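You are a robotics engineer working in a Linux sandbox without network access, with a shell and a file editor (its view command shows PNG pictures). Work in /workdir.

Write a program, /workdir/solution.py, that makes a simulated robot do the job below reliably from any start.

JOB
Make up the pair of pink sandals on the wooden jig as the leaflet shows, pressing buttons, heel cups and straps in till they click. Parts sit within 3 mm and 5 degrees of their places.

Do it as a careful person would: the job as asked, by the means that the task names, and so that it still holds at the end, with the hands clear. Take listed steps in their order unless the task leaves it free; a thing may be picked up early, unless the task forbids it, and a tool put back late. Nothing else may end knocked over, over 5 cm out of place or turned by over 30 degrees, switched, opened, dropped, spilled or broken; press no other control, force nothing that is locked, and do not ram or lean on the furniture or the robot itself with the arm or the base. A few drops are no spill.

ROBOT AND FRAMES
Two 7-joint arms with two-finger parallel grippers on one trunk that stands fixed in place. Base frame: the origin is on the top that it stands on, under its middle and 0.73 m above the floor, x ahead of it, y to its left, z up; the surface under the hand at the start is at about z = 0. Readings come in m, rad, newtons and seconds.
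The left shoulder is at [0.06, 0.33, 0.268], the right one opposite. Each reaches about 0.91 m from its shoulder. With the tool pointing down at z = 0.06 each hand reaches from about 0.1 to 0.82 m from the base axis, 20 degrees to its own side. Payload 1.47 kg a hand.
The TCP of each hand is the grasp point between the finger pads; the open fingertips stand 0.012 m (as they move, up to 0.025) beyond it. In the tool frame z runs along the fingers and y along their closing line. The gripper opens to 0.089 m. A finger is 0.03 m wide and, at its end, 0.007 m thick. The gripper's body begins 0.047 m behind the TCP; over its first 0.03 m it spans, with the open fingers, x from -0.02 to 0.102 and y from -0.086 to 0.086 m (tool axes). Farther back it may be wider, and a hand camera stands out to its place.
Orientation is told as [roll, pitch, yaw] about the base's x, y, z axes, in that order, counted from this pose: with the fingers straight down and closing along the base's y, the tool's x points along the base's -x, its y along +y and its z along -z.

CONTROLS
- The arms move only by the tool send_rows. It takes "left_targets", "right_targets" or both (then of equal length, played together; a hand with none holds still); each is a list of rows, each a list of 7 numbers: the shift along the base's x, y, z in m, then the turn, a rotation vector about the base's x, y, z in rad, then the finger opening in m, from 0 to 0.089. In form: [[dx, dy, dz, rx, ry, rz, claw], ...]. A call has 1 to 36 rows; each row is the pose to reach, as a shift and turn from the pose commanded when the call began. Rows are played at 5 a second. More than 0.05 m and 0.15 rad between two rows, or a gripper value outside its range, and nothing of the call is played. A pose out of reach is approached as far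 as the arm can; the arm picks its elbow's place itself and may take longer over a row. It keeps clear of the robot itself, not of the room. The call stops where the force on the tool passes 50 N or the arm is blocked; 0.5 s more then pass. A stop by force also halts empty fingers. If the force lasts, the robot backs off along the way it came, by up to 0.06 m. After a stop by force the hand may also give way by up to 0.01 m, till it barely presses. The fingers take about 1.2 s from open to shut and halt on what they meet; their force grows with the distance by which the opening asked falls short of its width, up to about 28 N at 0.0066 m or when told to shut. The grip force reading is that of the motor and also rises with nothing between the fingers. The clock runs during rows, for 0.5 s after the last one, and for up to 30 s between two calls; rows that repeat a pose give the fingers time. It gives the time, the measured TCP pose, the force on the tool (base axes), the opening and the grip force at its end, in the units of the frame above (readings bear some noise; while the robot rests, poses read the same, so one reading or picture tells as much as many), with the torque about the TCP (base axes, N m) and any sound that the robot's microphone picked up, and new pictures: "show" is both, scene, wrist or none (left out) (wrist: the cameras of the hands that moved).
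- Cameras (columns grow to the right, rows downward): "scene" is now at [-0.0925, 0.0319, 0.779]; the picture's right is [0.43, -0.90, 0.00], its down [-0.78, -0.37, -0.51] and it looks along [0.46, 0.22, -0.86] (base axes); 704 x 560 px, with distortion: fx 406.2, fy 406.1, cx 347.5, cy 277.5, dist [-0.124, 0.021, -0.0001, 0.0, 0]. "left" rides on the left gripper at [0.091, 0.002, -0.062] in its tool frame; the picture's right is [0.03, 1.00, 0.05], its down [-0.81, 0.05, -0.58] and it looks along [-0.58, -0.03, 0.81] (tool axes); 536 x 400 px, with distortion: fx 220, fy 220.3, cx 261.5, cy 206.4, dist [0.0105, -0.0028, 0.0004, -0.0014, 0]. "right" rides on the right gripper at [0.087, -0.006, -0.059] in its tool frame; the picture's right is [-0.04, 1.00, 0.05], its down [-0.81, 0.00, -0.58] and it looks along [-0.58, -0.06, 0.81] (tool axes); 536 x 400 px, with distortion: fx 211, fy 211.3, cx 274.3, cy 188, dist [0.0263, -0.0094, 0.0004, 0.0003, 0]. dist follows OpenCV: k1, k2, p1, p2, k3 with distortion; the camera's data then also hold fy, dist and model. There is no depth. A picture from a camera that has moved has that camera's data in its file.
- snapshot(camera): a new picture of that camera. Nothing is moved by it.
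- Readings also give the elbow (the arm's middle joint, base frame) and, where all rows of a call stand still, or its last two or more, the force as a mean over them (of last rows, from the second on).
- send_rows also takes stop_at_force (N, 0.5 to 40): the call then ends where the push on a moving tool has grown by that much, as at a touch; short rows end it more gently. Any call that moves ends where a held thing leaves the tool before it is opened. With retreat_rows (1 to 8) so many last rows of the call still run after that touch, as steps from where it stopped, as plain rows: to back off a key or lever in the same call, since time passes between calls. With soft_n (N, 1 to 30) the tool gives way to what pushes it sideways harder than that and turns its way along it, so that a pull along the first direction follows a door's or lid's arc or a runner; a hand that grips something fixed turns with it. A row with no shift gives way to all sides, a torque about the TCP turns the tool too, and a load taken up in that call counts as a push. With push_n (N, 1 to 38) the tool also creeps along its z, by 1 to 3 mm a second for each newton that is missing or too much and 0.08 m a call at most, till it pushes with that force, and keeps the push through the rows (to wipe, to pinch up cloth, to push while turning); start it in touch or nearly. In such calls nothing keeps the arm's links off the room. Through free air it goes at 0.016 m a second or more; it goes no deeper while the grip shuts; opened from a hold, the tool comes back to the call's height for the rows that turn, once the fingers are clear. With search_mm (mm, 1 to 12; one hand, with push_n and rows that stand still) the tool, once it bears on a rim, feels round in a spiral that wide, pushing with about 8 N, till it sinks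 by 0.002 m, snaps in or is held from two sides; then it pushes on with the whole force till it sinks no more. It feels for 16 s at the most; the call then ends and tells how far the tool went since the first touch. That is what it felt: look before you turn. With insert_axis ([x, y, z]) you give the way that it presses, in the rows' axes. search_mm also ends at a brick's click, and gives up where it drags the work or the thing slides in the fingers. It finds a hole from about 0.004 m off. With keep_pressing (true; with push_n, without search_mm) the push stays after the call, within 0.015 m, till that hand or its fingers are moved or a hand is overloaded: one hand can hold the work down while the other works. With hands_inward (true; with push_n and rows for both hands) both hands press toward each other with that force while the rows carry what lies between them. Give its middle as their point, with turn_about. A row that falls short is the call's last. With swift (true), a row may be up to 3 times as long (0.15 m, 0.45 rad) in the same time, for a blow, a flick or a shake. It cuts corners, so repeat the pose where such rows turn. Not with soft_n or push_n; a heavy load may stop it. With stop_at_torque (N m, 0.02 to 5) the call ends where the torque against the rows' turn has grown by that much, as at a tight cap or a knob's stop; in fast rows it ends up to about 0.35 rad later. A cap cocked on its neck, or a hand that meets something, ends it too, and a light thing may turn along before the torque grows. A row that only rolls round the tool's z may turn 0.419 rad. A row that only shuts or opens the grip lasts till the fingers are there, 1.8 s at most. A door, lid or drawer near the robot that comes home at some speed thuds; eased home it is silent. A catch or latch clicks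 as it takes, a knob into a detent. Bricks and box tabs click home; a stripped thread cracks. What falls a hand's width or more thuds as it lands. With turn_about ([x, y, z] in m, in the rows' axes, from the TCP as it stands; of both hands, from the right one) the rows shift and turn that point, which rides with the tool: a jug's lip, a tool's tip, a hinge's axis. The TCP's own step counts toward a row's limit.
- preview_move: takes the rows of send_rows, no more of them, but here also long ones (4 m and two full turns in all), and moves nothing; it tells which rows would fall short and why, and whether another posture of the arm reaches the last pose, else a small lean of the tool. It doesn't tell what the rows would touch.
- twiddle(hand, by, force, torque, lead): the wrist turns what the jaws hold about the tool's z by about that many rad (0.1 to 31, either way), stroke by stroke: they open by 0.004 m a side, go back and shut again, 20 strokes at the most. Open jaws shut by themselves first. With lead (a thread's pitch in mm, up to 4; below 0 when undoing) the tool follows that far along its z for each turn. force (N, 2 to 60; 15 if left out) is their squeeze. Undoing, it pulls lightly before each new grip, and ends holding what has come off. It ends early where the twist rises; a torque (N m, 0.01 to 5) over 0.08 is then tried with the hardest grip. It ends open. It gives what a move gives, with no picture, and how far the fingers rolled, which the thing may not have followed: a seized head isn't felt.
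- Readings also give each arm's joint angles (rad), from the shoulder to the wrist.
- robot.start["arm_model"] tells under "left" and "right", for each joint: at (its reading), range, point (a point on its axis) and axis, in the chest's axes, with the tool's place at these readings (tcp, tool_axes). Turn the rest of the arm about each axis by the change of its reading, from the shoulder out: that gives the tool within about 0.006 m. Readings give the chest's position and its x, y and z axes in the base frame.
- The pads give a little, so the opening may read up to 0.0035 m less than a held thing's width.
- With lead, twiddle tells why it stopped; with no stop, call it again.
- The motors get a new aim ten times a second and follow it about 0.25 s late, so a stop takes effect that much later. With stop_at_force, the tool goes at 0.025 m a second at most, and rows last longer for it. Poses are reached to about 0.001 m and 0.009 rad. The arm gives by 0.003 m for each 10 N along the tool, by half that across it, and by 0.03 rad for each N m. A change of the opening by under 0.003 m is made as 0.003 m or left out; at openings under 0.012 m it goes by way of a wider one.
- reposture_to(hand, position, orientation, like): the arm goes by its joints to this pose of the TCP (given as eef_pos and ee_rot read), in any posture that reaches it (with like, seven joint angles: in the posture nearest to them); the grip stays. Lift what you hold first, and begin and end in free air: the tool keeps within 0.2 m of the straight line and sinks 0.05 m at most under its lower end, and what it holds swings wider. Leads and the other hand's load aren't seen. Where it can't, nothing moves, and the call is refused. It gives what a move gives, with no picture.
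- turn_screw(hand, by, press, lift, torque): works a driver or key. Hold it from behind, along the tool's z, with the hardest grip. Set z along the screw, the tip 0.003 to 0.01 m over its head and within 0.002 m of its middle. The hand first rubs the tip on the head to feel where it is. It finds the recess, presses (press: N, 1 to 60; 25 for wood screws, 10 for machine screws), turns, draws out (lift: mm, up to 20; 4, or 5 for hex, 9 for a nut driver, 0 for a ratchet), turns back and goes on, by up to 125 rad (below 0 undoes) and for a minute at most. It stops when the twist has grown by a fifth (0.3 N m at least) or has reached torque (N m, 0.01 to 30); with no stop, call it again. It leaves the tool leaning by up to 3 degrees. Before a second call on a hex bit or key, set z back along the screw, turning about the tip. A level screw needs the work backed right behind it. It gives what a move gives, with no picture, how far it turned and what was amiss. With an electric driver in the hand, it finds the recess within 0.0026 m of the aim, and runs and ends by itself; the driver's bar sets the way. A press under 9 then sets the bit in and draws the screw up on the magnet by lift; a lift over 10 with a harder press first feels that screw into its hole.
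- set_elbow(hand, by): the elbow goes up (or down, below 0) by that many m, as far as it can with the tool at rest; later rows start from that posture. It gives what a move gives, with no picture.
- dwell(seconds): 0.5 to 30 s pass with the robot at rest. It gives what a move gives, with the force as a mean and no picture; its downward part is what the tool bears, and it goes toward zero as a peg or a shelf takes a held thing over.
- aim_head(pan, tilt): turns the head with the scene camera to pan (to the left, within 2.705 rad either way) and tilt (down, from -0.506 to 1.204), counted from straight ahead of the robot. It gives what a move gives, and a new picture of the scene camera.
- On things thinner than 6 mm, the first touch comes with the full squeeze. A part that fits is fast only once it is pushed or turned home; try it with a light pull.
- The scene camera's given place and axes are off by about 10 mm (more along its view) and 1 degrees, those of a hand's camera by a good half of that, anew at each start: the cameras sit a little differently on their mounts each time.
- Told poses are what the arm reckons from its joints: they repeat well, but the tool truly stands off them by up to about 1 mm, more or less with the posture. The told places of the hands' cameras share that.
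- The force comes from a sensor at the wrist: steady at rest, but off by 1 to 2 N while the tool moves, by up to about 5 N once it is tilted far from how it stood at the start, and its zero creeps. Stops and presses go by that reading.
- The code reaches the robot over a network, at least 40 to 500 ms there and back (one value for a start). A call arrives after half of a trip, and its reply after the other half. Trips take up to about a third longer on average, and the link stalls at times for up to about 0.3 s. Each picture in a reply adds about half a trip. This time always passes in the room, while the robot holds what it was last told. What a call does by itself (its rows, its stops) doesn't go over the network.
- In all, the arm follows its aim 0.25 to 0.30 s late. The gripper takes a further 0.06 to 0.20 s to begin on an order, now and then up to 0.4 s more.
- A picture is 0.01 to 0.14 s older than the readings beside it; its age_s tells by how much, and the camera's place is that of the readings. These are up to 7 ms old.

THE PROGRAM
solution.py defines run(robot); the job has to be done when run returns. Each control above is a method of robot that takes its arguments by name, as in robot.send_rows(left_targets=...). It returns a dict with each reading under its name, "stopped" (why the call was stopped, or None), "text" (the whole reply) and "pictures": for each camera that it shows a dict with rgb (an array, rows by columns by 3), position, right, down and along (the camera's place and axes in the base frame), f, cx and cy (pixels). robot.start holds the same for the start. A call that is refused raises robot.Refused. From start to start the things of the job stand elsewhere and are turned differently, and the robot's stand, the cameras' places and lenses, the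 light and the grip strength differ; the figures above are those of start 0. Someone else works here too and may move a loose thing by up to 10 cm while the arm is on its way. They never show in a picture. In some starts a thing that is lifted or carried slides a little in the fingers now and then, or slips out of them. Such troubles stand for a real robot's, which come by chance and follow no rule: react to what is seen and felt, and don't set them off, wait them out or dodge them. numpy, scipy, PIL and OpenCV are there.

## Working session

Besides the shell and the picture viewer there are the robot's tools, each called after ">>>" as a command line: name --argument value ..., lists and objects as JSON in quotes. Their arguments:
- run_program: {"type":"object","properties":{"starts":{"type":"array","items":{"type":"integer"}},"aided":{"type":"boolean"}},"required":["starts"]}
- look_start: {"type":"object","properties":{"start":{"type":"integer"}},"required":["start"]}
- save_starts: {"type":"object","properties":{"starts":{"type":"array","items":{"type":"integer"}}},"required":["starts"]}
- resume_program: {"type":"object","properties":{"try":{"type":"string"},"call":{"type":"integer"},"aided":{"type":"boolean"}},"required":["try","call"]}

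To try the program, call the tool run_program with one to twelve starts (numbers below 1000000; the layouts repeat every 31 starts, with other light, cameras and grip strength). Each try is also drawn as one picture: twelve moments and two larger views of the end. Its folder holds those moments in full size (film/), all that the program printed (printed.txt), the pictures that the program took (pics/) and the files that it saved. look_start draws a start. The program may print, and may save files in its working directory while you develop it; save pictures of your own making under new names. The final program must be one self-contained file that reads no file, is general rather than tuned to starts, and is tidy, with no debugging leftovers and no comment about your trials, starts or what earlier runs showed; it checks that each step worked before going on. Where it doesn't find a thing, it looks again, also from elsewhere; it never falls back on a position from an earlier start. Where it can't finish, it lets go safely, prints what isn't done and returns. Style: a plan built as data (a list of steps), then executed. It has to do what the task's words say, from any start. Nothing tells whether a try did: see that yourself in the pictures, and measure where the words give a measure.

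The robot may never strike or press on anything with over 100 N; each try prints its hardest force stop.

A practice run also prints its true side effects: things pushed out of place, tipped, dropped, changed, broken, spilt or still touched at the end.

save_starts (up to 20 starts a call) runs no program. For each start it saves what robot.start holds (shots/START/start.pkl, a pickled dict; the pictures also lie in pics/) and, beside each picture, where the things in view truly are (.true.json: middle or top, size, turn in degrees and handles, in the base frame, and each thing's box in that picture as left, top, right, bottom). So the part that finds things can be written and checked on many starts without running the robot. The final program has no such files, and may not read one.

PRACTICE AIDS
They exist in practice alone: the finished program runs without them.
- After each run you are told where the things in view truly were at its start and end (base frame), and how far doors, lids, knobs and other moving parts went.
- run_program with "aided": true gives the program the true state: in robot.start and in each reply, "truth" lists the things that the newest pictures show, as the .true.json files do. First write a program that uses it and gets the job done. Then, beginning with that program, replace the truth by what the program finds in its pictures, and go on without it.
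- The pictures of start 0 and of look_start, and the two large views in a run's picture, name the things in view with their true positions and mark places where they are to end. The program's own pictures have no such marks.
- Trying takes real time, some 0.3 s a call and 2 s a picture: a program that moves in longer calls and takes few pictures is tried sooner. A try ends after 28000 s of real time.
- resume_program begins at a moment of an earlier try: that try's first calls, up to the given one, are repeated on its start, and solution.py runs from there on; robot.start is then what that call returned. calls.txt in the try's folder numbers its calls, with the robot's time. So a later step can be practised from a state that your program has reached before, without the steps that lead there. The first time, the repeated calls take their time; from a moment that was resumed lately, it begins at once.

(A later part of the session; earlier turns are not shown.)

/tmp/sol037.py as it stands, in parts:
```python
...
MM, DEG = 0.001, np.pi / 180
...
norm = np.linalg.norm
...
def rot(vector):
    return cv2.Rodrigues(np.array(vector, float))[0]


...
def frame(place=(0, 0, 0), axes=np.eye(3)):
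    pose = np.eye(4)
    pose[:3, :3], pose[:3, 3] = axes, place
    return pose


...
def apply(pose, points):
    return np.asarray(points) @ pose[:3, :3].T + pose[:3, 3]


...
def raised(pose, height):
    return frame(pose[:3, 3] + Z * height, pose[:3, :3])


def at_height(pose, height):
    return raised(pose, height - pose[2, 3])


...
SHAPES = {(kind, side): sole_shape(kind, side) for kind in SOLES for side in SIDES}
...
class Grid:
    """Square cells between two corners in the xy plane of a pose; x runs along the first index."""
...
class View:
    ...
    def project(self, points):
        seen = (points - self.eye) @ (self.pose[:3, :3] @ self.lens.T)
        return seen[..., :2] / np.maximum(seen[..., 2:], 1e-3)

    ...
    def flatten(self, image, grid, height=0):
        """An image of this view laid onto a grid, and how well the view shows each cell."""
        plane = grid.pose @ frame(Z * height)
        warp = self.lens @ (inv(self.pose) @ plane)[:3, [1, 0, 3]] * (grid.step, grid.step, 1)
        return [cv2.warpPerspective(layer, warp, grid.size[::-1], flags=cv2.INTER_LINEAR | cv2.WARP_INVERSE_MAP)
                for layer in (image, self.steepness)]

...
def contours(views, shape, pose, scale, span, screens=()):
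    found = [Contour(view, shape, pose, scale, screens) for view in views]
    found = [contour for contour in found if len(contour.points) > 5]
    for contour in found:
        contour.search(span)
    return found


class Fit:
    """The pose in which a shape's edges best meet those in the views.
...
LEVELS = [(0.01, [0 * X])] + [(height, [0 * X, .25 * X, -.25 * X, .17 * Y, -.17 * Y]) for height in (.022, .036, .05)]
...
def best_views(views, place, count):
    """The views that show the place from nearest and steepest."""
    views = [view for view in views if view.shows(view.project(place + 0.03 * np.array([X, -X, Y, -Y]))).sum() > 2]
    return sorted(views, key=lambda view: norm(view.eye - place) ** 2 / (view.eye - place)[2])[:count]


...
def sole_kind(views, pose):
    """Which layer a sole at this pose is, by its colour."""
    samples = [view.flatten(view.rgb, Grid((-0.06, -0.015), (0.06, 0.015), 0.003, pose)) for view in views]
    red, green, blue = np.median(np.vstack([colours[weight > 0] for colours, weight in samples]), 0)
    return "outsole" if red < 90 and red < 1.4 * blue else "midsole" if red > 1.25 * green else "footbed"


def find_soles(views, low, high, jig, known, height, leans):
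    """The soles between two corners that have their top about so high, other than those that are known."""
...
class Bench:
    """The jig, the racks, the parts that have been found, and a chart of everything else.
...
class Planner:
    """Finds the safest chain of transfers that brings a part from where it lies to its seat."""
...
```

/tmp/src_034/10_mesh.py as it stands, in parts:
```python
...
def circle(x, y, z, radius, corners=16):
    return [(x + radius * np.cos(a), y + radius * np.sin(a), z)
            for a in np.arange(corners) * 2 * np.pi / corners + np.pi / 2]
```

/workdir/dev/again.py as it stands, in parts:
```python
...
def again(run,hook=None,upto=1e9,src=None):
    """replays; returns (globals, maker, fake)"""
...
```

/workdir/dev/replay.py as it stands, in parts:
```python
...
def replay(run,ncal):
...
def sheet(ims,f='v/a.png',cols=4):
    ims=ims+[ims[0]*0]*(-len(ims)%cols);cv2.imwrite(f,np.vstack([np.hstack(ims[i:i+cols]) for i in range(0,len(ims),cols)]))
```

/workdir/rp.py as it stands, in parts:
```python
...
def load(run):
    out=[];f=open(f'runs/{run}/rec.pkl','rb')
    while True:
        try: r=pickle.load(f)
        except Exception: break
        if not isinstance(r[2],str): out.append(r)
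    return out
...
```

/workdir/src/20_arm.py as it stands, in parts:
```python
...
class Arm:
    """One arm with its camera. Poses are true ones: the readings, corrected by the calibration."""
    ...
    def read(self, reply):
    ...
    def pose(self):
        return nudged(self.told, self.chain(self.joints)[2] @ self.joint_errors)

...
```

```bash
cd /workdir && cat src/25_view.py src/30_fit.py; cat rp.py
```

```text
# ---------------------------------------------------------------- pictures and calibration

def told_camera(picture):
    return frame(picture["position"], rot(rotvec(np.c_[picture["right"], picture["down"], picture["along"]])))


class Grid:
    """Square cells between two corners in the xy plane of a pose; x runs along the first index."""

    def __init__(self, low, high, step, pose=np.eye(4)):
        self.pose, self.step = pose @ frame((*low, 0)), step
        self.size = tuple(round((b - a) / step) for a, b in zip(low, high))

    def places(self, cells):
        return cells * self.step @ self.pose[:3, :2].T + self.pose[:3, 3]

    def cells(self, places):
        cells = (places - self.pose[:3, 3]) @ self.pose[:3, :2] / self.step + 0.5
        return cells.astype(np.int32).clip(0, np.subtract(self.size, 1))

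    def hull(self, places):
        """The cells that lie among these places."""
        corners = cv2.convexHull(self.cells(places)[:, ::-1].copy())
        return cv2.fillConvexPoly(np.zeros(self.size, np.uint8), corners, 1) > 0


class View:
    """A hand camera's picture, freed of lens distortion, and where it was taken from."""

    def __init__(self, arm, picture):
        self.arm, self.hand = arm, hand_shape(arm.opening)
        self.lens = np.array([[picture["f"], 0, picture["cx"] - 0.5],
                              [0, picture.get("fy", picture["f"]), picture["cy"] - 0.5], [0, 0, 1]])
        height, width = picture["rgb"].shape[:2]
        warp = cv2.initUndistortRectifyMap(self.lens, np.array(picture.get("dist", np.zeros(5))), None,
                                           self.lens, (width, height), cv2.CV_32FC1)
        self.raw = cv2.remap(picture["rgb"], *warp, cv2.INTER_CUBIC, borderMode=cv2.BORDER_REPLICATE)
        self.filled = (warp[0] > 0) & (warp[0] < width - 1) & (warp[1] > 0) & (warp[1] < height - 1)
        self.told = told_camera(picture) @ inv(arm.told_mount)
        self.jacobian = arm.chain(arm.joints)[2]
        self.features = None
        self.update()

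    def update(self):
        """Takes up the arm's present calibration."""
        self.tool = nudged(self.told, self.jacobian @ self.arm.joint_errors)
        self.pose = self.tool @ self.arm.mount
        self.eye = self.pose[:3, 3]
        self.rgb = cv2.GaussianBlur(self.raw * self.arm.gains, (0, 0), 0.6)
        free = self.filled & (self.shadow(self.hand, self.tool, 1) == 0)
        self.free = cv2.erode(free.astype(np.uint8), np.ones((5, 5)), borderValue=0)
        pixels = np.indices(free.shape)[::-1, 2::4, 2::4]
        steepness = -unit(self.rays(pixels.reshape(2, -1).T))[:, 2].reshape(pixels.shape[1:]).astype(np.float32)
        self.steepness = (cv2.resize(steepness, free.shape[::-1]) - 0.3).clip(0) * self.free

    def project(self, points):
        seen = (points - self.eye) @ (self.pose[:3, :3] @ self.lens.T)
        return seen[..., :2] / np.maximum(seen[..., 2:], 1e-3)

    def rays(self, pixels):
        return np.c_[pixels, np.ones(len(pixels))] @ np.linalg.inv(self.lens).T @ self.pose[:3, :3].T

    def shows(self, pixels):
        shown = (pixels > 0).all(-1) & (pixels < np.array(self.free.shape[::-1]) - 1).all(-1)
        columns, rows = pixels[shown].round().astype(int).T
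        shown[shown] = self.free[rows, columns] > 0
        return shown

    def flatten(self, image, grid, height=0):
        """An image of this view laid onto a grid, and how well the view shows each cell."""
        plane = grid.pose @ frame(Z * height)
        warp = self.lens @ (inv(self.pose) @ plane)[:3, [1, 0, 3]] * (grid.step, grid.step, 1)
        return [cv2.warpPerspective(layer, warp, grid.size[::-1], flags=cv2.INTER_LINEAR | cv2.WARP_INVERSE_MAP)
                for layer in (image, self.steepness)]

    def tint(self, material):
        """For each pixel, from 0 to 1, how surely it has the material's colour."""
        red, green, blue = np.log(self.rgb + 10).transpose(2, 0, 1)
        red, blue = red - green, blue - green
        if material == "pink":
            return ((np.minimum(red + blue, 3 * (red - blue)) - 0.2) / 0.3).clip(0, 1)
        return ((-red - abs(blue + 0.03) - 0.17) / 0.2).clip(0, 1)

    def shadow(self, shape, pose, scale):
        """The pixels that the shape would cover."""
        mask = np.zeros(self.raw.shape[:2], np.uint8)
        points = apply(pose, shape.points * scale)
        front = np.linalg.det((points - self.eye)[shape.faces]) < 0
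        for corners in (self.project(points).clip(-2000, 2000) * 8).round().astype(np.int32)[shape.faces[front]]:
            cv2.fillConvexPoly(mask, corners, 1, shift=3)
        return mask


def balance_colours(arm, views):
    """Sets the camera's gains so that the bench top in front of the robot comes out a middle grey."""
    samples = [view.flatten(view.raw, Grid((0.05, -0.3), (0.5, 0.3), 0.005)) for view in views if view.arm is arm]
    levels = np.log(np.vstack([colours[weight > 0] for colours, weight in samples]) + 1.0)
    hues = levels - levels.mean(1, keepdims=True)
    hue = np.median(hues, 0)
    for _ in range(5):
        hue = hues[np.argsort(norm(hues - hue, axis=1))[:len(hues) // 3]].mean(0)
    arm.gains = (100 / np.exp(hue + np.median(levels))).astype(np.float32)


def feature_tracks(views):
    """Spots seen in three views or more: for each sighting its view, its spot and its camera ray."""
    for view in views:
        if view.features is None:
            sift = cv2.SIFT_create(nfeatures=1000, contrastThreshold=0.012, enable_precise_upscale=True)
            spots, looks = sift.detectAndCompute(cv2.cvtColor(view.raw, cv2.COLOR_RGB2GRAY), view.free)
            rays = view.rays(np.array([spot.pt for spot in spots])) @ view.pose[:3, :3]
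            view.features = rays, np.sqrt(looks / looks.sum(1, keepdims=True))
    groups = {}
    for (i, one), (j, other) in itertools.combinations(enumerate(views), 2):
        likeness = one.features[1] @ other.features[1].T
        a, b = np.arange(len(likeness)), likeness.argmax(1)
        clear = (likeness.argmax(0)[b] == a) & (1 - likeness[a, b] < 0.65 * (1 - np.partition(likeness, -2)[:, -2]))
        a, b = a[clear], b[clear]
        u, v = one.features[0][a] @ one.pose[:3, :3].T, other.features[0][b] @ other.pose[:3, :3].T
        across, base = np.cross(u, v), other.eye - one.eye
        depths = [(np.cross(base, ray) * across).sum(1) / ((across ** 2).sum(1) + 1e-12) for ray in (v, u)]
        meet = (abs(unit(across) @ base) < 0.03) & (np.minimum(*depths) > 0.06) & (np.maximum(*depths) < 0.8)
        for p, q in zip(a[meet], b[meet]):
            group = groups.get((i, p), {(i, p)}) | groups.get((j, q), {(j, q)})
            groups.update(dict.fromkeys(group, group))
    tracks = sorted({tuple(sorted(group)) for group in groups.values()})
    tracks = [track for track in tracks if 3 <= len(track) == len(dict(track))]
    if len(tracks) < 30:
        raise Setback("the pictures have too little in common to calibrate the cameras")
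    seen_in, spot, number = np.array([(i, k, p) for k, track in enumerate(tracks) for i, p in track]).T
    return seen_in, spot, np.array([views[i].features[0][p] for i, p in zip(seen_in, number)])


def calibrate(arms, views):
    """Finds how each camera sits on its hand and how far the joints misread; returns the spots located."""
    seen_in, spot, rays = feature_tracks(views)
    spreads = np.r_[[0.02] * 3, [0.03] * 3, [0.0008] * 7]
    firsts = np.flatnonzero(np.diff(spot, prepend=-1))

    def settings(state):
        return {arm: (nudged(arm.told_mount, values[:6]), values[6:])
                for arm, values in zip(arms, state.reshape(len(arms), -1) * spreads)}

    def locate(state):
        setting = settings(state)
        cameras = np.array([nudged(view.told, view.jacobian @ setting[view.arm][1]) @ setting[view.arm][0]
                            for view in views])[seen_in]
        turns, eyes = cameras[:, :3, :3], cameras[:, :3, 3]
        sight = unit(np.einsum("nij,nj->ni", turns, rays))
        across = (np.eye(3) - sight[:, :, None] * sight[:, None]) * ((weights / depths) ** 2)[:, None, None]
        hold = np.add.reduceat(across, firsts) + 1e-9 * np.eye(3)
        places = np.linalg.solve(hold, np.add.reduceat(across @ eyes[:, :, None], firsts))[:, :, 0]
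        seen = np.einsum("nji,nj->ni", turns, places[spot] - eyes)
        depth = np.maximum(seen[:, 2], 0.03)
        return (seen[:, :2] / depth[:, None] - rays[:, :2]) * views[0].lens[0, 0], depth, places, hold

    state, weights, depths = np.zeros(len(arms) * len(spreads)), np.ones(len(spot)), np.full(len(spot), 0.3)
    for spread in np.geomspace(24, 0.7, 14):
        misses, depths, _, _ = locate(state)
        weights = 1 / (1 + (misses ** 2).sum(1) / spread ** 2)
        misses, distances, _, hold = locate(state)
        trust = weights * (distances > 0.06) * (np.linalg.eigvalsh(hold)[spot, 0] > 0.1)
        slope = np.array([(locate(state + 1e-3 * e)[0] - misses) * trust[:, None] * 1e3 for e in np.eye(len(state))])
        slope, misses = slope.reshape(len(state), -1), (misses * trust[:, None]).ravel()
        state -= np.linalg.solve(slope @ slope.T + 0.16 * np.eye(len(state)), slope @ misses + 0.16 * state)
    for arm, (mount, joint_errors) in settings(state).items():
        arm.mount, arm.joint_errors = mount, joint_errors
        balance_colours(arm, views)
    for view in views:
        view.update()
    misses, _, places, hold = locate(state)
    agreed = np.add.reduceat(norm(misses, axis=1) < 0.8, firsts) >= 3
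    return places[agreed & (np.linalg.eigvalsh(hold)[:, 0] > 0.3)]


# ---------------------------------------------------------------- fitting shapes to pictures

def first_hits(rays, triangles):
    """For rays from the origin: at what multiple each first meets a triangle, and which one."""
    a, b, c = triangles.transpose(1, 0, 2)
    walls = np.cross(a, b), np.cross(b, c), np.cross(c, a)
    volume = (walls[0] * c).sum(1)
    facing = np.flatnonzero(volume < 0)
    if not len(facing):
        return np.full(len(rays), np.inf), np.zeros(len(rays), int)
    u, v, w = (rays @ wall[facing].T for wall in walls)
    reach = np.where((u <= 0) & (v <= 0) & (w <= 0), volume[facing] / np.minimum(u + v + w, -1e-20), np.inf)
    return reach.min(1), facing[reach.argmin(1)]


class Contour:
    """Points along those edges of a shape that a view shows, about three pixels apart."""

    def __init__(self, view, shape, pose, scale, screens):
        self.view = view
        seen = apply(pose, shape.points * scale) - view.eye
        triangles = seen[shape.faces]
        front = np.linalg.det(triangles) < 0
        a, b, left, right, stuff = shape.edges.T
        mark = left < 0
        rim = front[left] != front[right]
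        seam = (shape.stuff[left] != shape.stuff[right]) & ~rim
        flip = np.where(rim, front[right], shape.stuff[right] > shape.stuff[left])
        stuff = np.where(flip, shape.stuff[right], stuff)
        drawn = np.where(mark, (seen[a] @ pose[:3, 2] < 0) == right, rim | ((shape.creases | seam) & front[left]))
        depth = seen @ view.pose[:3, 2]
        drawn &= (np.minimum(depth[a], depth[b]) > 0.02) & (stuff != MATERIALS.index("unseen"))
        a, b = np.where(flip, b, a)[drawn], np.where(flip, a, b)[drawn]
        pixels = view.project(seen + view.eye)
        along = pixels[b] - pixels[a]
        ends = np.r_[0, np.cumsum(np.minimum(norm(along, axis=1), 400))]
        stations = np.arange(1, ends[-1], max(3, ends[-1] / 450))
        edge = np.searchsorted(ends, stations) - 1
        share = ((stations - ends[edge]) / (ends[edge + 1] - ends[edge]))[:, None]
        points = shape.points[a[edge]] * (1 - share) + shape.points[b[edge]] * share
        outward = unit(along[edge]) @ [[0, 1], [-1, 0]]
        stuff, mark, rim = stuff[drawn][edge], (mark | seam)[drawn][edge], rim[drawn][edge]
        rays = apply(pose, points * scale) - view.eye
        pixels = view.project(rays + view.eye)
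        keep = view.shows(pixels)
        keep[keep] = first_hits(rays[keep], triangles)[0] > 0.994
        beyond = view.rays(pixels + 1.5 * outward) * (rays @ view.pose[:3, 2])[:, None]
        for screen in screens:
            for probe in (beyond, 2 * rays - beyond):
                keep[keep] = first_hits(probe[keep], screen - view.eye)[0] > 0.97
        reach, face = first_hits(beyond[keep], triangles)
        self.points, self.outward, self.stuff = points[keep], outward[keep], stuff[keep]
        self.signed = mark[keep] | (rim[keep] & (np.isinf(reach) | (shape.stuff[face] != self.stuff)))
        self.pixels = pixels[keep]

    def search(self, span):
        """Looks across the contour for the picture's edges: sets their offsets and their clarity."""
        steps = np.arange(-span - 2, span + 2.1, 0.5)
        spots = self.pixels[:, None] + steps[:, None] * self.outward[:, None]
        aside = (self.outward @ [[0, 1], [-1, 0]])[:, None]
        colours = sum(cv2.remap(self.view.rgb, (spots + k * aside).astype(np.float32), None, cv2.INTER_LINEAR,
                                borderMode=cv2.BORDER_REPLICATE) for k in (-1, 0, 1)) / 3
        mix = np.where(self.signed[:, None], MIXES[self.stuff], (.4, .3, .2))
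        level = (colours * mix[:, None]).sum(2)
        fall = level[:, 1:-5] + level[:, 2:-4] - level[:, 4:-2] - level[:, 5:-1]
        ridge = 2 * level[:, 3:-3] - 2 * np.maximum(level[:, :-6], level[:, 6:])
        line = (self.stuff == MATERIALS.index("line"))[:, None]
        strength = np.where(line, ridge, np.where(self.signed[:, None], fall, abs(fall)))
        crest = np.where(line, 2 * level[:, 3:-3] - level[:, :-6] - level[:, 6:], strength)
        light = colours.mean((1, 2))[:, None] + 25
        clarity = np.tanh(np.maximum(strength[:, 1:-1] - 3, 0) / (0.2 * light))
        before, peak, after = crest[:, :-2], crest[:, 1:-1], crest[:, 2:]
        clarity *= (peak >= before) & (peak > after)
        steps = steps[4:-4]
        best = np.arange(len(level)), (clarity / (1 + (steps / span) ** 2)).argmax(1)
        bend = np.minimum(before[best] - 2 * peak[best] + after[best], -1e-6)
        self.offsets = steps[best[1]] + np.clip(0.25 * (before[best] - after[best]) / bend, -.25, .25)
        self.clarity = clarity[best]

    def misses(self, pose, scale):
        pixels = self.view.project(apply(pose, self.points * scale))
        return ((pixels - self.pixels) * self.outward).sum(1) - self.offsets


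def contours(views, shape, pose, scale, span, screens=()):
    found = [Contour(view, shape, pose, scale, screens) for view in views]
    found = [contour for contour in found if len(contour.points) > 5]
    for contour in found:
        contour.search(span)
    return found


class Fit:
    """The pose in which a shape's edges best meet those in the views.

    slack: how far the guess may be off, as shifts and turns along the given axes, then in scale.
    score: the share of the shape's visible edges that the pictures bear out.
    """

    def __init__(self, views, shape, guess, scale, slack, spans=(7, 4, 2.5, 1.5), screens=(), axes=np.eye(3)):
        def posed(state):
            step = state * slack
            return nudged(guess, np.r_[axes @ step[:3], axes @ step[3:6]]), scale * (1 + step[6])

        def misses(state):
            return np.concatenate([contour.misses(*posed(state)) for contour in found])

        slack, state = np.array(slack, float), np.zeros(7)
        self.pose, self.scale, self.score, self.count = guess, scale, 0.0, 0
        for span in spans:
            found = contours(views, shape, *posed(state), span, screens)
            if not found:
                return
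            clarity = np.concatenate([contour.clarity for contour in found])
            trust = np.concatenate([np.where(contour.signed, 1, 0.4) for contour in found])
            miss = misses(state)
            slope = np.stack([(misses(state + 0.01 * e) - miss) / 0.01 for e in np.eye(7)], 1)
            step = np.zeros(7)
            for spread in span * np.array([1, .6, .4, .3, .25, .25]):
                weight = clarity * trust / (1 + ((miss + slope @ step) / spread) ** 2)
                step = -np.linalg.solve(slope.T * weight @ slope + np.eye(7), slope.T @ (weight * miss) + state)
            state = state + step
        met = np.minimum(clarity * 3, 1) * np.exp(-(misses(state) / 0.8) ** 2)
        self.pose, self.scale = posed(state)
        self.score, self.count = (met * trust).sum() / trust.sum(), len(met)


import pickle,sys,cv2,numpy as np
def load(run):
    out=[];f=open(f'runs/{run}/rec.pkl','rb')
    while True:
        try: r=pickle.load(f)
        except Exception: break
        if not isinstance(r[2],str): out.append(r)
    return out
if __name__=='__main__':
    # rp.py run cols scale calls...
    R=load(sys.argv[1]);cols=int(sys.argv[2]);sc=float(sys.argv[3]);ims=[]
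    for n in map(int,sys.argv[4:]):
        while not R[n][2].get('pictures'): n-=1
        im=list(R[n][2]['pictures'].values())[0]['rgb'][...,::-1].copy();im=cv2.resize(im,(int(536*sc),int(400*sc)),interpolation=cv2.INTER_CUBIC if sc>1 else cv2.INTER_AREA)
        cv2.putText(im,str(n),(4,16),0,.55,(0,255,255),2);ims.append(im)
    ims+=[ims[0]*0]*(-len(ims)%cols);cv2.imwrite('v/a.png',np.vstack([np.hstack(ims[i:i+cols]) for i in range(0,len(ims),cols)]))
```

```bash
cd /workdir && python rp.py 051_start139 2 1.2 141 171 188 204; cat mfit.py | head -40; cat t45b.py t48.py
```

```text
import pickle,sys
for f in('00_head','10_mesh','30_fit'): exec(open(f'src/{f}.py').read())
from scipy.interpolate import CubicSpline
np.set_printoptions(suppress=True,precision=2,linewidth=170)
class V0:
    def __init__(s,d,wb=(1,1,1)):
        s.raw=d['rgb'];s.rgb=cv2.GaussianBlur(d['rgb'].astype(np.float32)*np.float32(wb),(0,0),.6);s.K=d['K'];s.pose=frame(d['C'],d['R']);s.eye=d['C'];s.d=d
    def project(s,P):
        c=(P-s.eye)@s.pose[:3,:3]@s.K.T;return c[...,:2]/np.maximum(c[...,2:],1e-3)
    def rays(s,u): return np.c_[u,np.ones(len(u))]@np.linalg.inv(s.K).T@s.pose[:3,:3].T
    def shows(s,u):
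        ok=(u>4).all(1)&(u<[531,395]).all(1);i=u[ok].astype(int);ok[ok]=s.free[i[:,1],i[:,0]];return ok
def views(n):
    V=[V0(d) for d in pickle.load(open(f'cal_{n}.pkl','rb'))]
    g=np.percentile([v.rgb.mean(2) for v in V],75,axis=0); free=cv2.erode((g>.68*np.median(g)).astype(np.uint8),np.ones((9,9)))>0
    for v in V: v.free=free
    return V
def overlay(V,shape,pose,scale,size=400,screens=()):
    out=[]
    for v in V:
        u=v.project(apply(pose,shape.points*scale)).clip([0,0],[536,400]);c=(u.min(0)+u.max(0))/2;r=np.ptp(u,axis=0).max()/2+6;k=size/2/r
        M=np.array([[-k,0,size/2+k*c[0]],[0,-k,size/2+k*c[1]]]);im=cv2.warpAffine(v.raw[...,::-1].copy(),M,(size,size),flags=cv2.INTER_CUBIC)
        for q in contours([v],shape,pose,scale,2,screens):
            for p,sg in zip(q.pixels,q.signed): cv2.circle(im,tuple(np.round((M@np.r_[p,1])*8).astype(int)),8,(0,255,0) if sg else (255,255,0),-1,cv2.LINE_AA,3)
        out.append(im)
    return out
def sheet(ims,f,cols=4):
    ims=ims+[ims[0]*0]*(-len(ims)%cols);cv2.imwrite(f,np.vstack([np.hstack(ims[i:i+cols]) for i in range(0,len(ims),cols)]))
def learn(build,par,sets,sig=1.,spans=(6,4,3,2,2,1.5,1.5)):
    """sets: [views,pose,scale,arg,slack]"""
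    par=np.array(par,float);p0=par.copy();n=len(par);poses=[s[1] for s in sets]
    for span in spans:
        Js=[];rs=[];ws=[]
        for k,(V,_,sc,arg,sl) in enumerate(sets):
            sh=build(par,arg);dP=[(build(par+.02*e,arg).points-sh.points)/.02 for e in np.eye(n)]
            A=sh.points[sh.edges[:,0]];B=sh.points[sh.edges[:,1]]-A
            for c in contours(V,sh,poses[k],sc,span):
                d=c.points[:,None]-A;t=((d*B).sum(2)/np.maximum((B*B).sum(1),1e-14)).clip(0,1);e=norm(d-t[...,None]*B,axis=2).argmin(1);t=t[np.arange(len(e)),e][:,None]
                r=c.misses(poses[k],sc);P=c.points;J=np.zeros((len(r),n+6*len(sets)))
                for i in range(n):
exec(open('dev/again.py').read())
def hook(F):
    Arm.__getstate__=lambda s:{k:v for k,v in s.__dict__.items() if k!='robot'}
    def t2(self,views,lo,hi):
        T={}
        for r in F.R[:F.i+1]:
            if r[0]=='snapshot':
                for k in r[2].get('truth',[]): T[k['name'],tuple(np.round(np.array(k['centre'])*100))]=k
        pickle.dump((self.jig,self.parts,views,lo,hi,list(T.values())),open(f'/tmp/st/{sys.argv[1]}.pkl','wb'));raise Done
    Bench.take_stock=t2
again(sys.argv[1],hook)
exec(open('dev/replay.py').read())
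def note(*a,**k): pass
for f in sorted(glob.glob('/tmp/st/'+(sys.argv[2] if len(sys.argv)>2 else '*')+'.pkl'))[int(sys.argv[1])::2]:
    jig,parts,views,lo,hi,T=pickle.load(open(f,'rb'));t=time.time()
    b=Bench(jig,parts);b.take_stock(views,lo,hi)
    E=[(min([p.middle-k['centre'] for k in T if p.kind in k['name']],key=norm),p) for p in b.parts];e,p=max(E,key=lambda q:norm(q[0]))
    print(f[8:-4],dict(b.missing),(e*1000).round(1),p.kind,f'{p.score:.2f} minscore {min(p.score for p in b.parts):.2f} tilt {max(np.arccos(p.pose[2,2]) for p in b.parts if p.kind in SOLES):.3f} t {time.time()-t:.0f}',flush=True)
```

View /workdir/v/a.png

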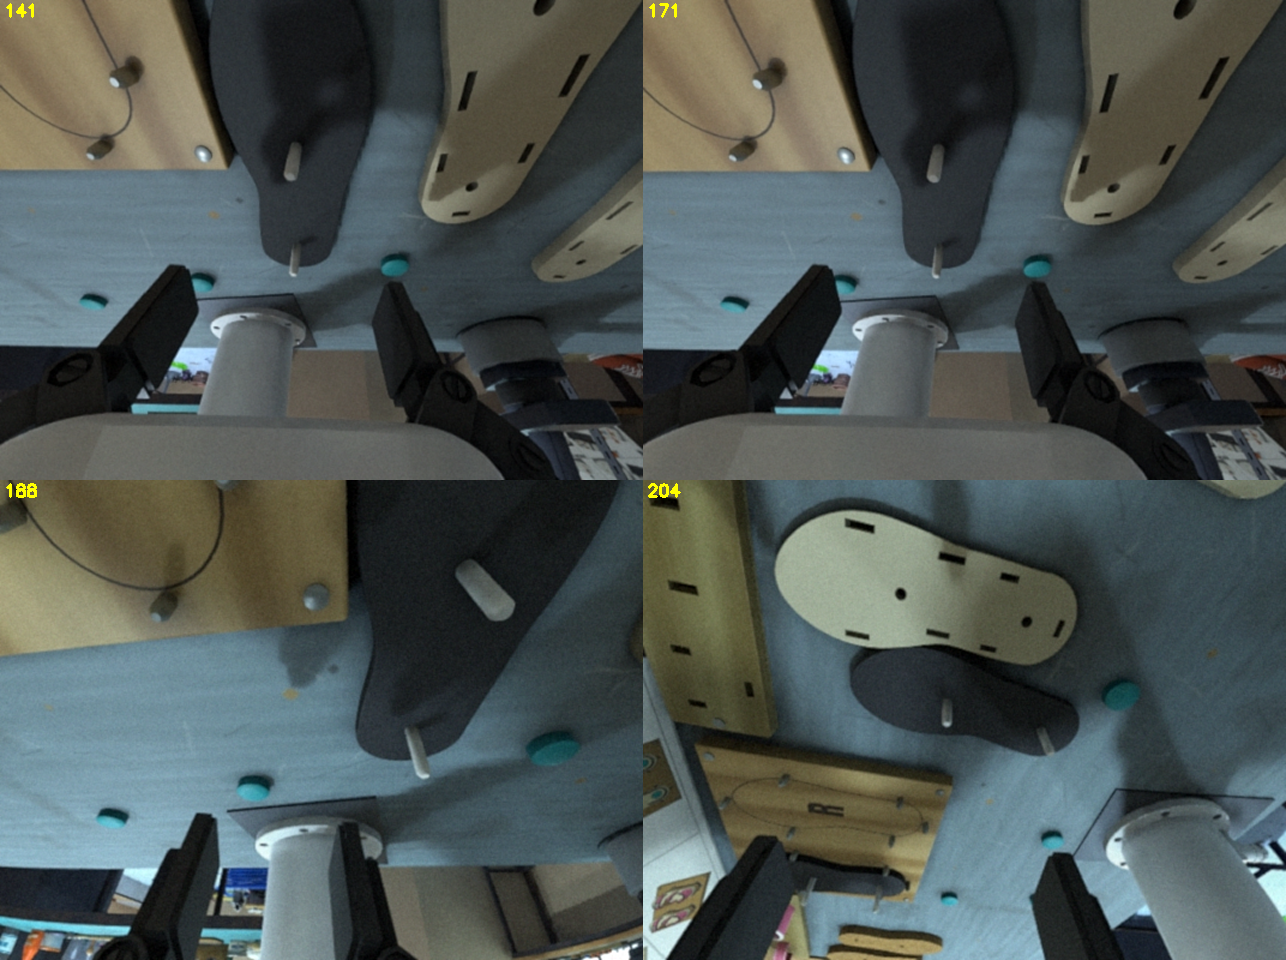

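```bash
cd /workdir && cat src/11_shapes.py | head -75; grep -n "MIXES\|MATERIALS" -A3 src/10_mesh.py | head -30; cat dev/replay.py; cat > t62.py <<'E'
exec(open('dev/again.py').read())
import copy
run=sys.argv[1];OUT=[]
_p=print
def print(*a):
    if not str(a[0]).startswith(('Setback','Not','Both')): _p(*a)
def hook(F):
    Arm.__getstate__=lambda s:{k:v for k,v in s.__dict__.items() if k!='robot'}
    c=Bench.confirm
    def c2(self,views,part,least,slack=1):
        if part.kind=='outsole':
            screens=[other.triangles for other in self.parts if other is not part and norm(other.middle - part.middle) < other.shape.radius + part.shape.radius + 0.05]
            OUT.append((run,F.n,[copy.copy(v) for v in views],copy.copy(part),least,slack,screens,F.truth))
        elif part.kind=='footbed': raise Done
        return c(self,views,part,least,slack)
    Bench.confirm=c2
    t=Planner.transfer
    def tr(self,seat):
        r=t(self,seat)
        if r is None: print(F.n,'NONE',self.part.middle*1000);pickle.dump((self.bench,self.arms,self.part,seat,self.mishaps),open(f'/tmp/stuck{F.n}.pkl','wb'));raise Done
        return r
    Planner.transfer=tr
again(run,hook);os.makedirs('/tmp/oc',exist_ok=True);pickle.dump(OUT,open(f'/tmp/oc/{run}.pkl','wb'))
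E
OMP_NUM_THREADS=1 python t62.py 051_start139 & OMP_NUM_THREADS=1 python t45b.py 051_start150; wait
```

```text
# The kit at scale 1, in mm, for the left sandal: x runs from the heel to the toe, y to the outer side.
OUTLINE = np.array([
    (-87.3, 1.0), (-85.2, 11.5), (-79.4, 20.4), (-70.5, 26.4), (-60, 27.9), (-45, 28.4), (-30, 29.3),
    (-15, 29.8), (-2, 31.1), (12, 33.5), (28, 35.2), (43, 34.8), (57.1, 30.8), (70.3, 23.2), (80.4, 13.6),
    (85.8, 4.6), (87.7, -4), (85.7, -12.9), (79.3, -21.4), (68.2, -29), (55.1, -33.6), (41, -35.3),
    (27, -33.9), (12, -30.1), (0.1, -26), (-9, -23.5), (-17, -23), (-30, -24.3), (-45, -25.8), (-60, -26.3),
    (-70.6, -25.1), (-79.7, -18.8), (-85.3, -9.7)])
THICKNESS = {"jig": 14.0, "rack": 12.6, "outsole": 8.3, "midsole": 12.8, "footbed": 8.8}
DOWELS, DOWEL_TOP = [(-58.1, 0.7), (18.3, 0.7)], 36.4
JIG_SIZE, RACK_SIZE, SANDAL_OFFSET = (210.3, 236.2), (71.6, 266.5), 59.95
LEAFLET_SIZE = 147, 415, 269  # how far it leans back, its width and its height
PINS, PIN_HEIGHT = [(-91.5, 1), (-61.7, 32), (-61.7, -30.5), (36.5, 39.3), (36.5, -39.3), (92, -4)], 11
TAB_DEPTH, CUP_RADIUS, CUP_TAB = 7.6, 20.85, 17.85
STRAPS = {"buckle strap": dict(at=(-6.8, 3.25), span=20.87, rise=35.9, top=44.5),
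          "flower strap": dict(at=(42.15, -0.2), span=28.68, rise=23.6, top=33.6)}
SOLES = ("outsole", "midsole", "footbed")
UPPERS = ("heel cup", "buckle strap", "flower strap")
LEFT, RIGHT = SIDES = 1, -1


def outline(side):
    """The sole's rim as a smooth loop that begins and ends at the heel."""
    ahead = np.roll(OUTLINE, -1, 0)
    halfway = (9 * (OUTLINE + ahead) - np.roll(OUTLINE, 1, 0) - np.roll(ahead, -1, 0)) / 16
    return np.stack([halfway, ahead], 1).reshape(-1, 2) * (1, side)


def sole_shape(kind, side):
    rim, top = outline(side), THICKNESS[kind]
    body = [[(*a, 0), (*a, top), (*b, top), (*b, 0)] for a, b in zip(rim[:len(OUTLINE)], rim[::-1])]
    if kind == "outsole":
        profile = (top, 3.05), (DOWEL_TOP - 2.5, 3.05), (DOWEL_TOP, 2)
        dowels = [("dowel", [circle(x, y * side, z, radius, 10) for z, radius in profile]) for x, y in DOWELS]
        return Shape([("black", body)] + dowels)
    holes = [circle(x, y * side, top, 3.35) for x, y in DOWELS]
    if kind == "footbed":
        x, y = DOWELS[0]
        holes.append(oblong(x - CUP_RADIUS, y * side, top, 3.8, 10.8))
        for sign in (1, -1):
            holes.append(oblong(x + CUP_TAB, y * side + sign * CUP_RADIUS, top, 10.8, 3.8))
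            holes += [oblong(strap["at"][0], strap["at"][1] * side + sign * strap["span"], top, 14.8, 3.8)
                      for strap in STRAPS.values()]
    return Shape([("cork" if kind == "midsole" else "cream", body)], [("hole", hole) for hole in holes])


def jig_shape():
    top = THICKNESS["jig"]
    lines = [("line", [(x, y + side * SANDAL_OFFSET, top) for x, y in outline(side)[::-side]]) for side in SIDES]
    pins = [("unseen", [circle(x, (y + SANDAL_OFFSET) * side, z, 3, 6) for z in (top, top + PIN_HEIGHT)])
            for x, y in PINS for side in SIDES]
    return Shape([("wood", [oblong(-0.3, 0, z, *JIG_SIZE) for z in (0, top)])] + pins, lines)


def tab(x, y, length, width):
    taper = (2.6, 2) if length > width else (2, 2.6)
    return "pink", [oblong(x, y, 0, length, width), oblong(x, y, -4.6, length, width),
                    oblong(x, y, -TAB_DEPTH, length - taper[0], width - taper[1])]


def strap_shape(kind):
    span, rise, top = (STRAPS[kind][key] for key in ("span", "rise", "top"))
    angles = np.linspace(0, np.pi, 23)
    arch = np.c_[np.cos(angles), np.sin(angles)]
    arch /= (abs(arch) ** 2.5).sum(1, keepdims=True) ** 0.4
    normals = unit(np.sign(arch) * abs(arch) ** 1.5 / (span, rise))
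    band = [[(x, *(point + normal * out)) for x, out, _ in oblong(0, 0, 0, 19, 4.2)]
            for point, normal in zip(arch * (span, rise), normals)]
    if kind == "buckle strap":
        ornament = "gold", [oblong(0, 0, z, 17.9, 19.3) for z in (37, top)]
    else:
        ornament = "white", [circle(0, 0, z, radius, 12) for z, radius in ((25.9, 10.6), (32.2, 10.6), (top, 8.2))]
    return Shape([("pink", band), ornament, tab(0, span, 13.9, 3.3), tab(0, -span, 13.9, 3.3)])


def cup_shape():
7:MATERIALS = list(CHANNELS)
8:MIXES = np.array(list(CHANNELS.values()), np.float32)
9-
10-
11-class Shape:
--
33:            coat = np.resize([MATERIALS.index(name) for name in material.split()], corners)
34-            stuff += list(coat) * (2 * count - 2) + [coat[0]] * (2 * corners - 4)
35-            points += list(flat)
36-        self.solid = np.array(points) * MM
--
45:            edges += [(a, b, -1, upward, MATERIALS.index(material)) for a, b in zip(index, np.roll(index, -1))]
46-            points += list(loop)
47-        self.points, self.faces, self.stuff = np.array(points) * MM, np.array(faces), np.array(stuff)
48-        self.edges = np.array(edges)
import pickle,sys,glob,time
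from rp import load
for f in sorted(glob.glob('src/*.py')): exec(open(f).read())
np.set_printoptions(suppress=True,precision=2,linewidth=200)
def replay(run,ncal):
    R=load(run)
    class Rb: start=R[0][2]
    arms={n:Arm(Rb,n) for n in('left','right')};V={}
    for n,(name,kw,r) in enumerate(R):
        if 't' in r:
            for a in arms.values(): a.read(r)
        if name=='snapshot' and kw['camera'] in arms: V[n]=View(arms[kw['camera']],r['pictures'][kw['camera']]);V[n].truth=r.get('truth');V[n].n=n
    cloud=calibrate(list(arms.values()),list(V.values())[:ncal])
    for v in V.values(): v.update()
    return R,arms,V,cloud
def overlay(V,shape,pose,scale,size=400,screens=()):
    out=[]
    for v in V:
        u=v.project(apply(pose,shape.points*scale)).clip([0,0],[536,400]);c=(u.min(0)+u.max(0))/2;r=np.ptp(u,axis=0).max()/2+6;k=size/2/r
        M=np.array([[k,0,size/2-k*c[0]],[0,k,size/2-k*c[1]]]);im=cv2.warpAffine(v.raw[...,::-1].copy(),M,(size,size),flags=cv2.INTER_CUBIC)
        for q in contours([v],shape,pose,scale,2,screens):
            for p,sg in zip(q.pixels,q.signed): cv2.circle(im,tuple(np.round((M@np.r_[p,1])*8).astype(int)),8,(0,255,0) if sg else (255,255,0),-1,cv2.LINE_AA,3)
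        out.append(im)
    return out
def sheet(ims,f='v/a.png',cols=4):
    ims=ims+[ims[0]*0]*(-len(ims)%cols);cv2.imwrite(f,np.vstack([np.hstack(ims[i:i+cols]) for i in range(0,len(ims),cols)]))
204 NONE [296.69 179.93  16.86]
```

```bash
cd /workdir && sed -n 1,10p src/10_mesh.py; cat > t63.py <<'E'
exec(open('dev/replay.py').read())
def note(*a,**k): pass
def ov(v,shape,pose,scale,screens=(),size=640):
    u=v.project(apply(pose,shape.points*scale)).clip([0,0],[536,400]);c=(u.min(0)+u.max(0))/2;r=np.ptp(u,axis=0).max()/2+6;k=size/2/r
    M=np.array([[k,0,size/2-k*c[0]],[0,k,size/2-k*c[1]]]);im=cv2.warpAffine((v.rgb[...,::-1]*1.8).clip(0,255).astype(np.uint8),M,(size,size),flags=cv2.INTER_CUBIC)
    for q in contours([v],shape,pose,scale,1.5,screens):
        met=np.minimum(q.clarity*3,1)*np.exp(-(q.offsets/.8)**2)
        for p,sg,m,cl in zip(q.pixels,q.signed,met,q.clarity): cv2.circle(im,tuple(np.round((M@np.r_[p,1])*8).astype(int)),12 if sg else 7,(0,255,0) if m>.5 else (0,0,255) if cl<.17 else (0,255,255),-1,cv2.LINE_AA,3)
    return im
ims=[]
for run,n,views,p,least,slack,screens,T in pickle.load(open('/tmp/oc/051_start139.pkl','rb')):
    f=Fit(views,p.shape,p.pose,p.scale,(.003,.003,.0004*slack,.001*slack,.001*slack,.04,0),screens=screens);print(n,f.score,f.count)
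    if n==141: ims.append(ov(views[0],p.shape,f.pose,p.scale,screens))
jig,parts,views,lo,hi,T=pickle.load(open('/tmp/st/051_start150.pkl','rb'))
k=[k for k in T if 'left black' in k['name']][0];print(k)
sh=SHAPES['outsole',1];R=rot(Z*8*DEG);pose=frame(np.r_[k['centre'][:2],jig.pose[2,3]],R)
near=best_views(views,pose[:3,3],4);f=Fit(near,sh,pose,jig.scale,(.003,.003,.001,.001,.001,.04,0));print(f.score,sole_kind(near,at_height(pose,jig.pose[2,3]+.01)))
for v in near:
    c,w=v.flatten(v.rgb,Grid((-0.06, -0.015), (0.06, 0.015), 0.003, raised(pose,.01)));print(np.median(c[w>0],0),v.arm.name,v.arm.gains)
ims+=[ov(v,sh,f.pose,jig.scale) for v in near[:3]]
for p in find_soles(views,lo,hi,jig,[],*LEVELS[0]): print(p.kind,p.side,p.middle,round(p.score,2))
sheet(ims,cols=2)
E
OMP_NUM_THREADS=1 python t63.py
```

```text
# ---------------------------------------------------------------- shapes

# For each material, the mix of red, green and blue in which it stands out from what lies around it.
CHANNELS = {"pink": (.6, -1, .4), "teal": (-.8, .6, .2), "cork": (.8, 0, -.8), "cream": (.5, .3, -.3),
            "black": (-.7, -.7, -.6), "white": (0, .4, .3), "gold": (.3, .4, -.7), "hole": (-.3, -.3, 0),
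            "dowel": (-.3, 0, 1), "wood": (.8, 0, -.8), "line": (-.6, -.6, 0), "unseen": (0, 0, 0)}
MATERIALS = list(CHANNELS)
MIXES = np.array(list(CHANNELS.values()), np.float32)

Traceback (most recent call last):
  File "/workdir/t63.py", line 11, in <module>
    for run,n,views,p,least,slack,screens,T in pickle.load(open('/tmp/oc/051_start139.pkl','rb')):
                                                           ~~~~^^^^^^^^^^^^^^^^^^^^^^^^^^^^^^^^^
FileNotFoundError: [Errno 2] No such file or directory: '/tmp/oc/051_start139.pkl'
```

View /workdir/v/a.png

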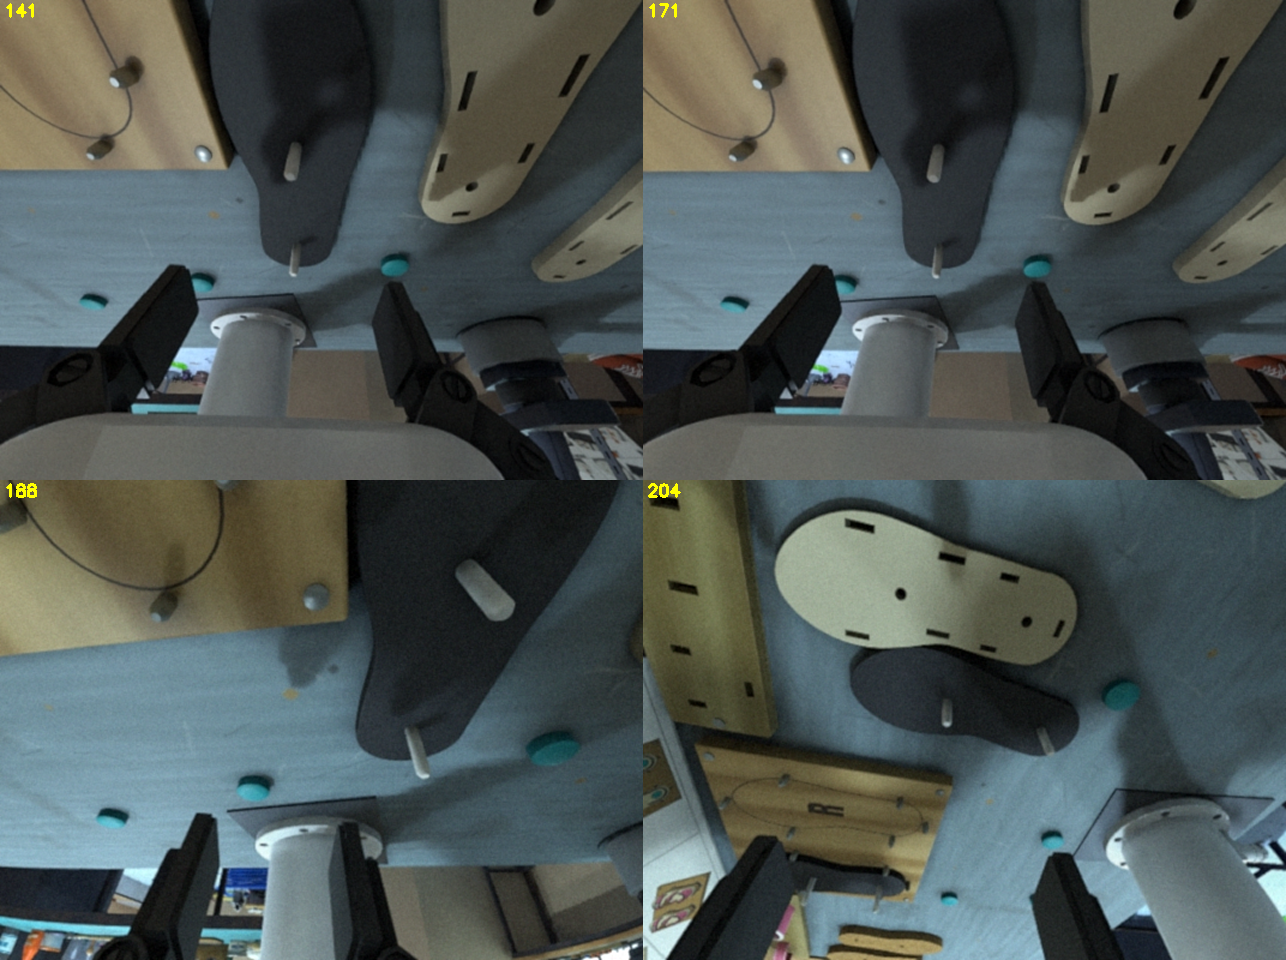

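```bash
cd /workdir && rm -rf /tmp/oc; sed -i 's/run=sys.argv\[1\];/RUN=sys.argv[1];/; s/OUT.append((run,/OUT.append((RUN,/; s/again(run,hook)/again(RUN,hook)/; s#/tmp/oc/{run}#/tmp/oc/{RUN}#' t62.py && OMP_NUM_THREADS=1 python t62.py 051_start139 && OMP_NUM_THREADS=1 python t63.py
```

```text
204 NONE [296.69 179.93  16.86]
109 0.5783399697351781 237
138 0.48371214978658167 246
141 0.3447549248142692 216
156 0.33967662211262634 217
171 0.39363956580589604 217
188 0.6703497693737708 215
{'name': 'left black outsole', 'centre': [0.245, 0.654, 0.016], 'size': [0.18, 0.072, 0.037], 'yaw': 8.0, 'tilt': 0, 'foot_top_z': [-0.003, 0.035]}
0.715030830628122 footbed
[104.35  99.21 100.09] left [1.57 1.46 1.39]
[101.    95.01  96.16] left [1.57 1.46 1.39]
[111.25 104.79 106.24] left [1.57 1.46 1.39]
[107.78 101.41 102.31] left [1.57 1.46 1.39]
footbed 1 [0.28 0.06 0.  ] 0.74
footbed -1 [0.2  0.86 0.  ] 0.68
midsole -1 [0.3  0.19 0.  ] 0.76
midsole 1 [0.16 0.74 0.  ] 0.62
footbed 1 [0.24 0.66 0.  ] 0.19
outsole -1 [0.28 0.3  0.02] 0.7
outsole 1 [ 0.6  -0.43  0.02] 0.2
midsole -1 [0.44 0.16 0.  ] 0.32
midsole 1 [0.38 0.81 0.  ] 0.31
midsole -1 [0.39 0.72 0.  ] 0.34
footbed -1 [ 0.3  -0.46  0.01] 0.19
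footbed 1 [ 0.53 -0.37  0.  ] 0.13
```

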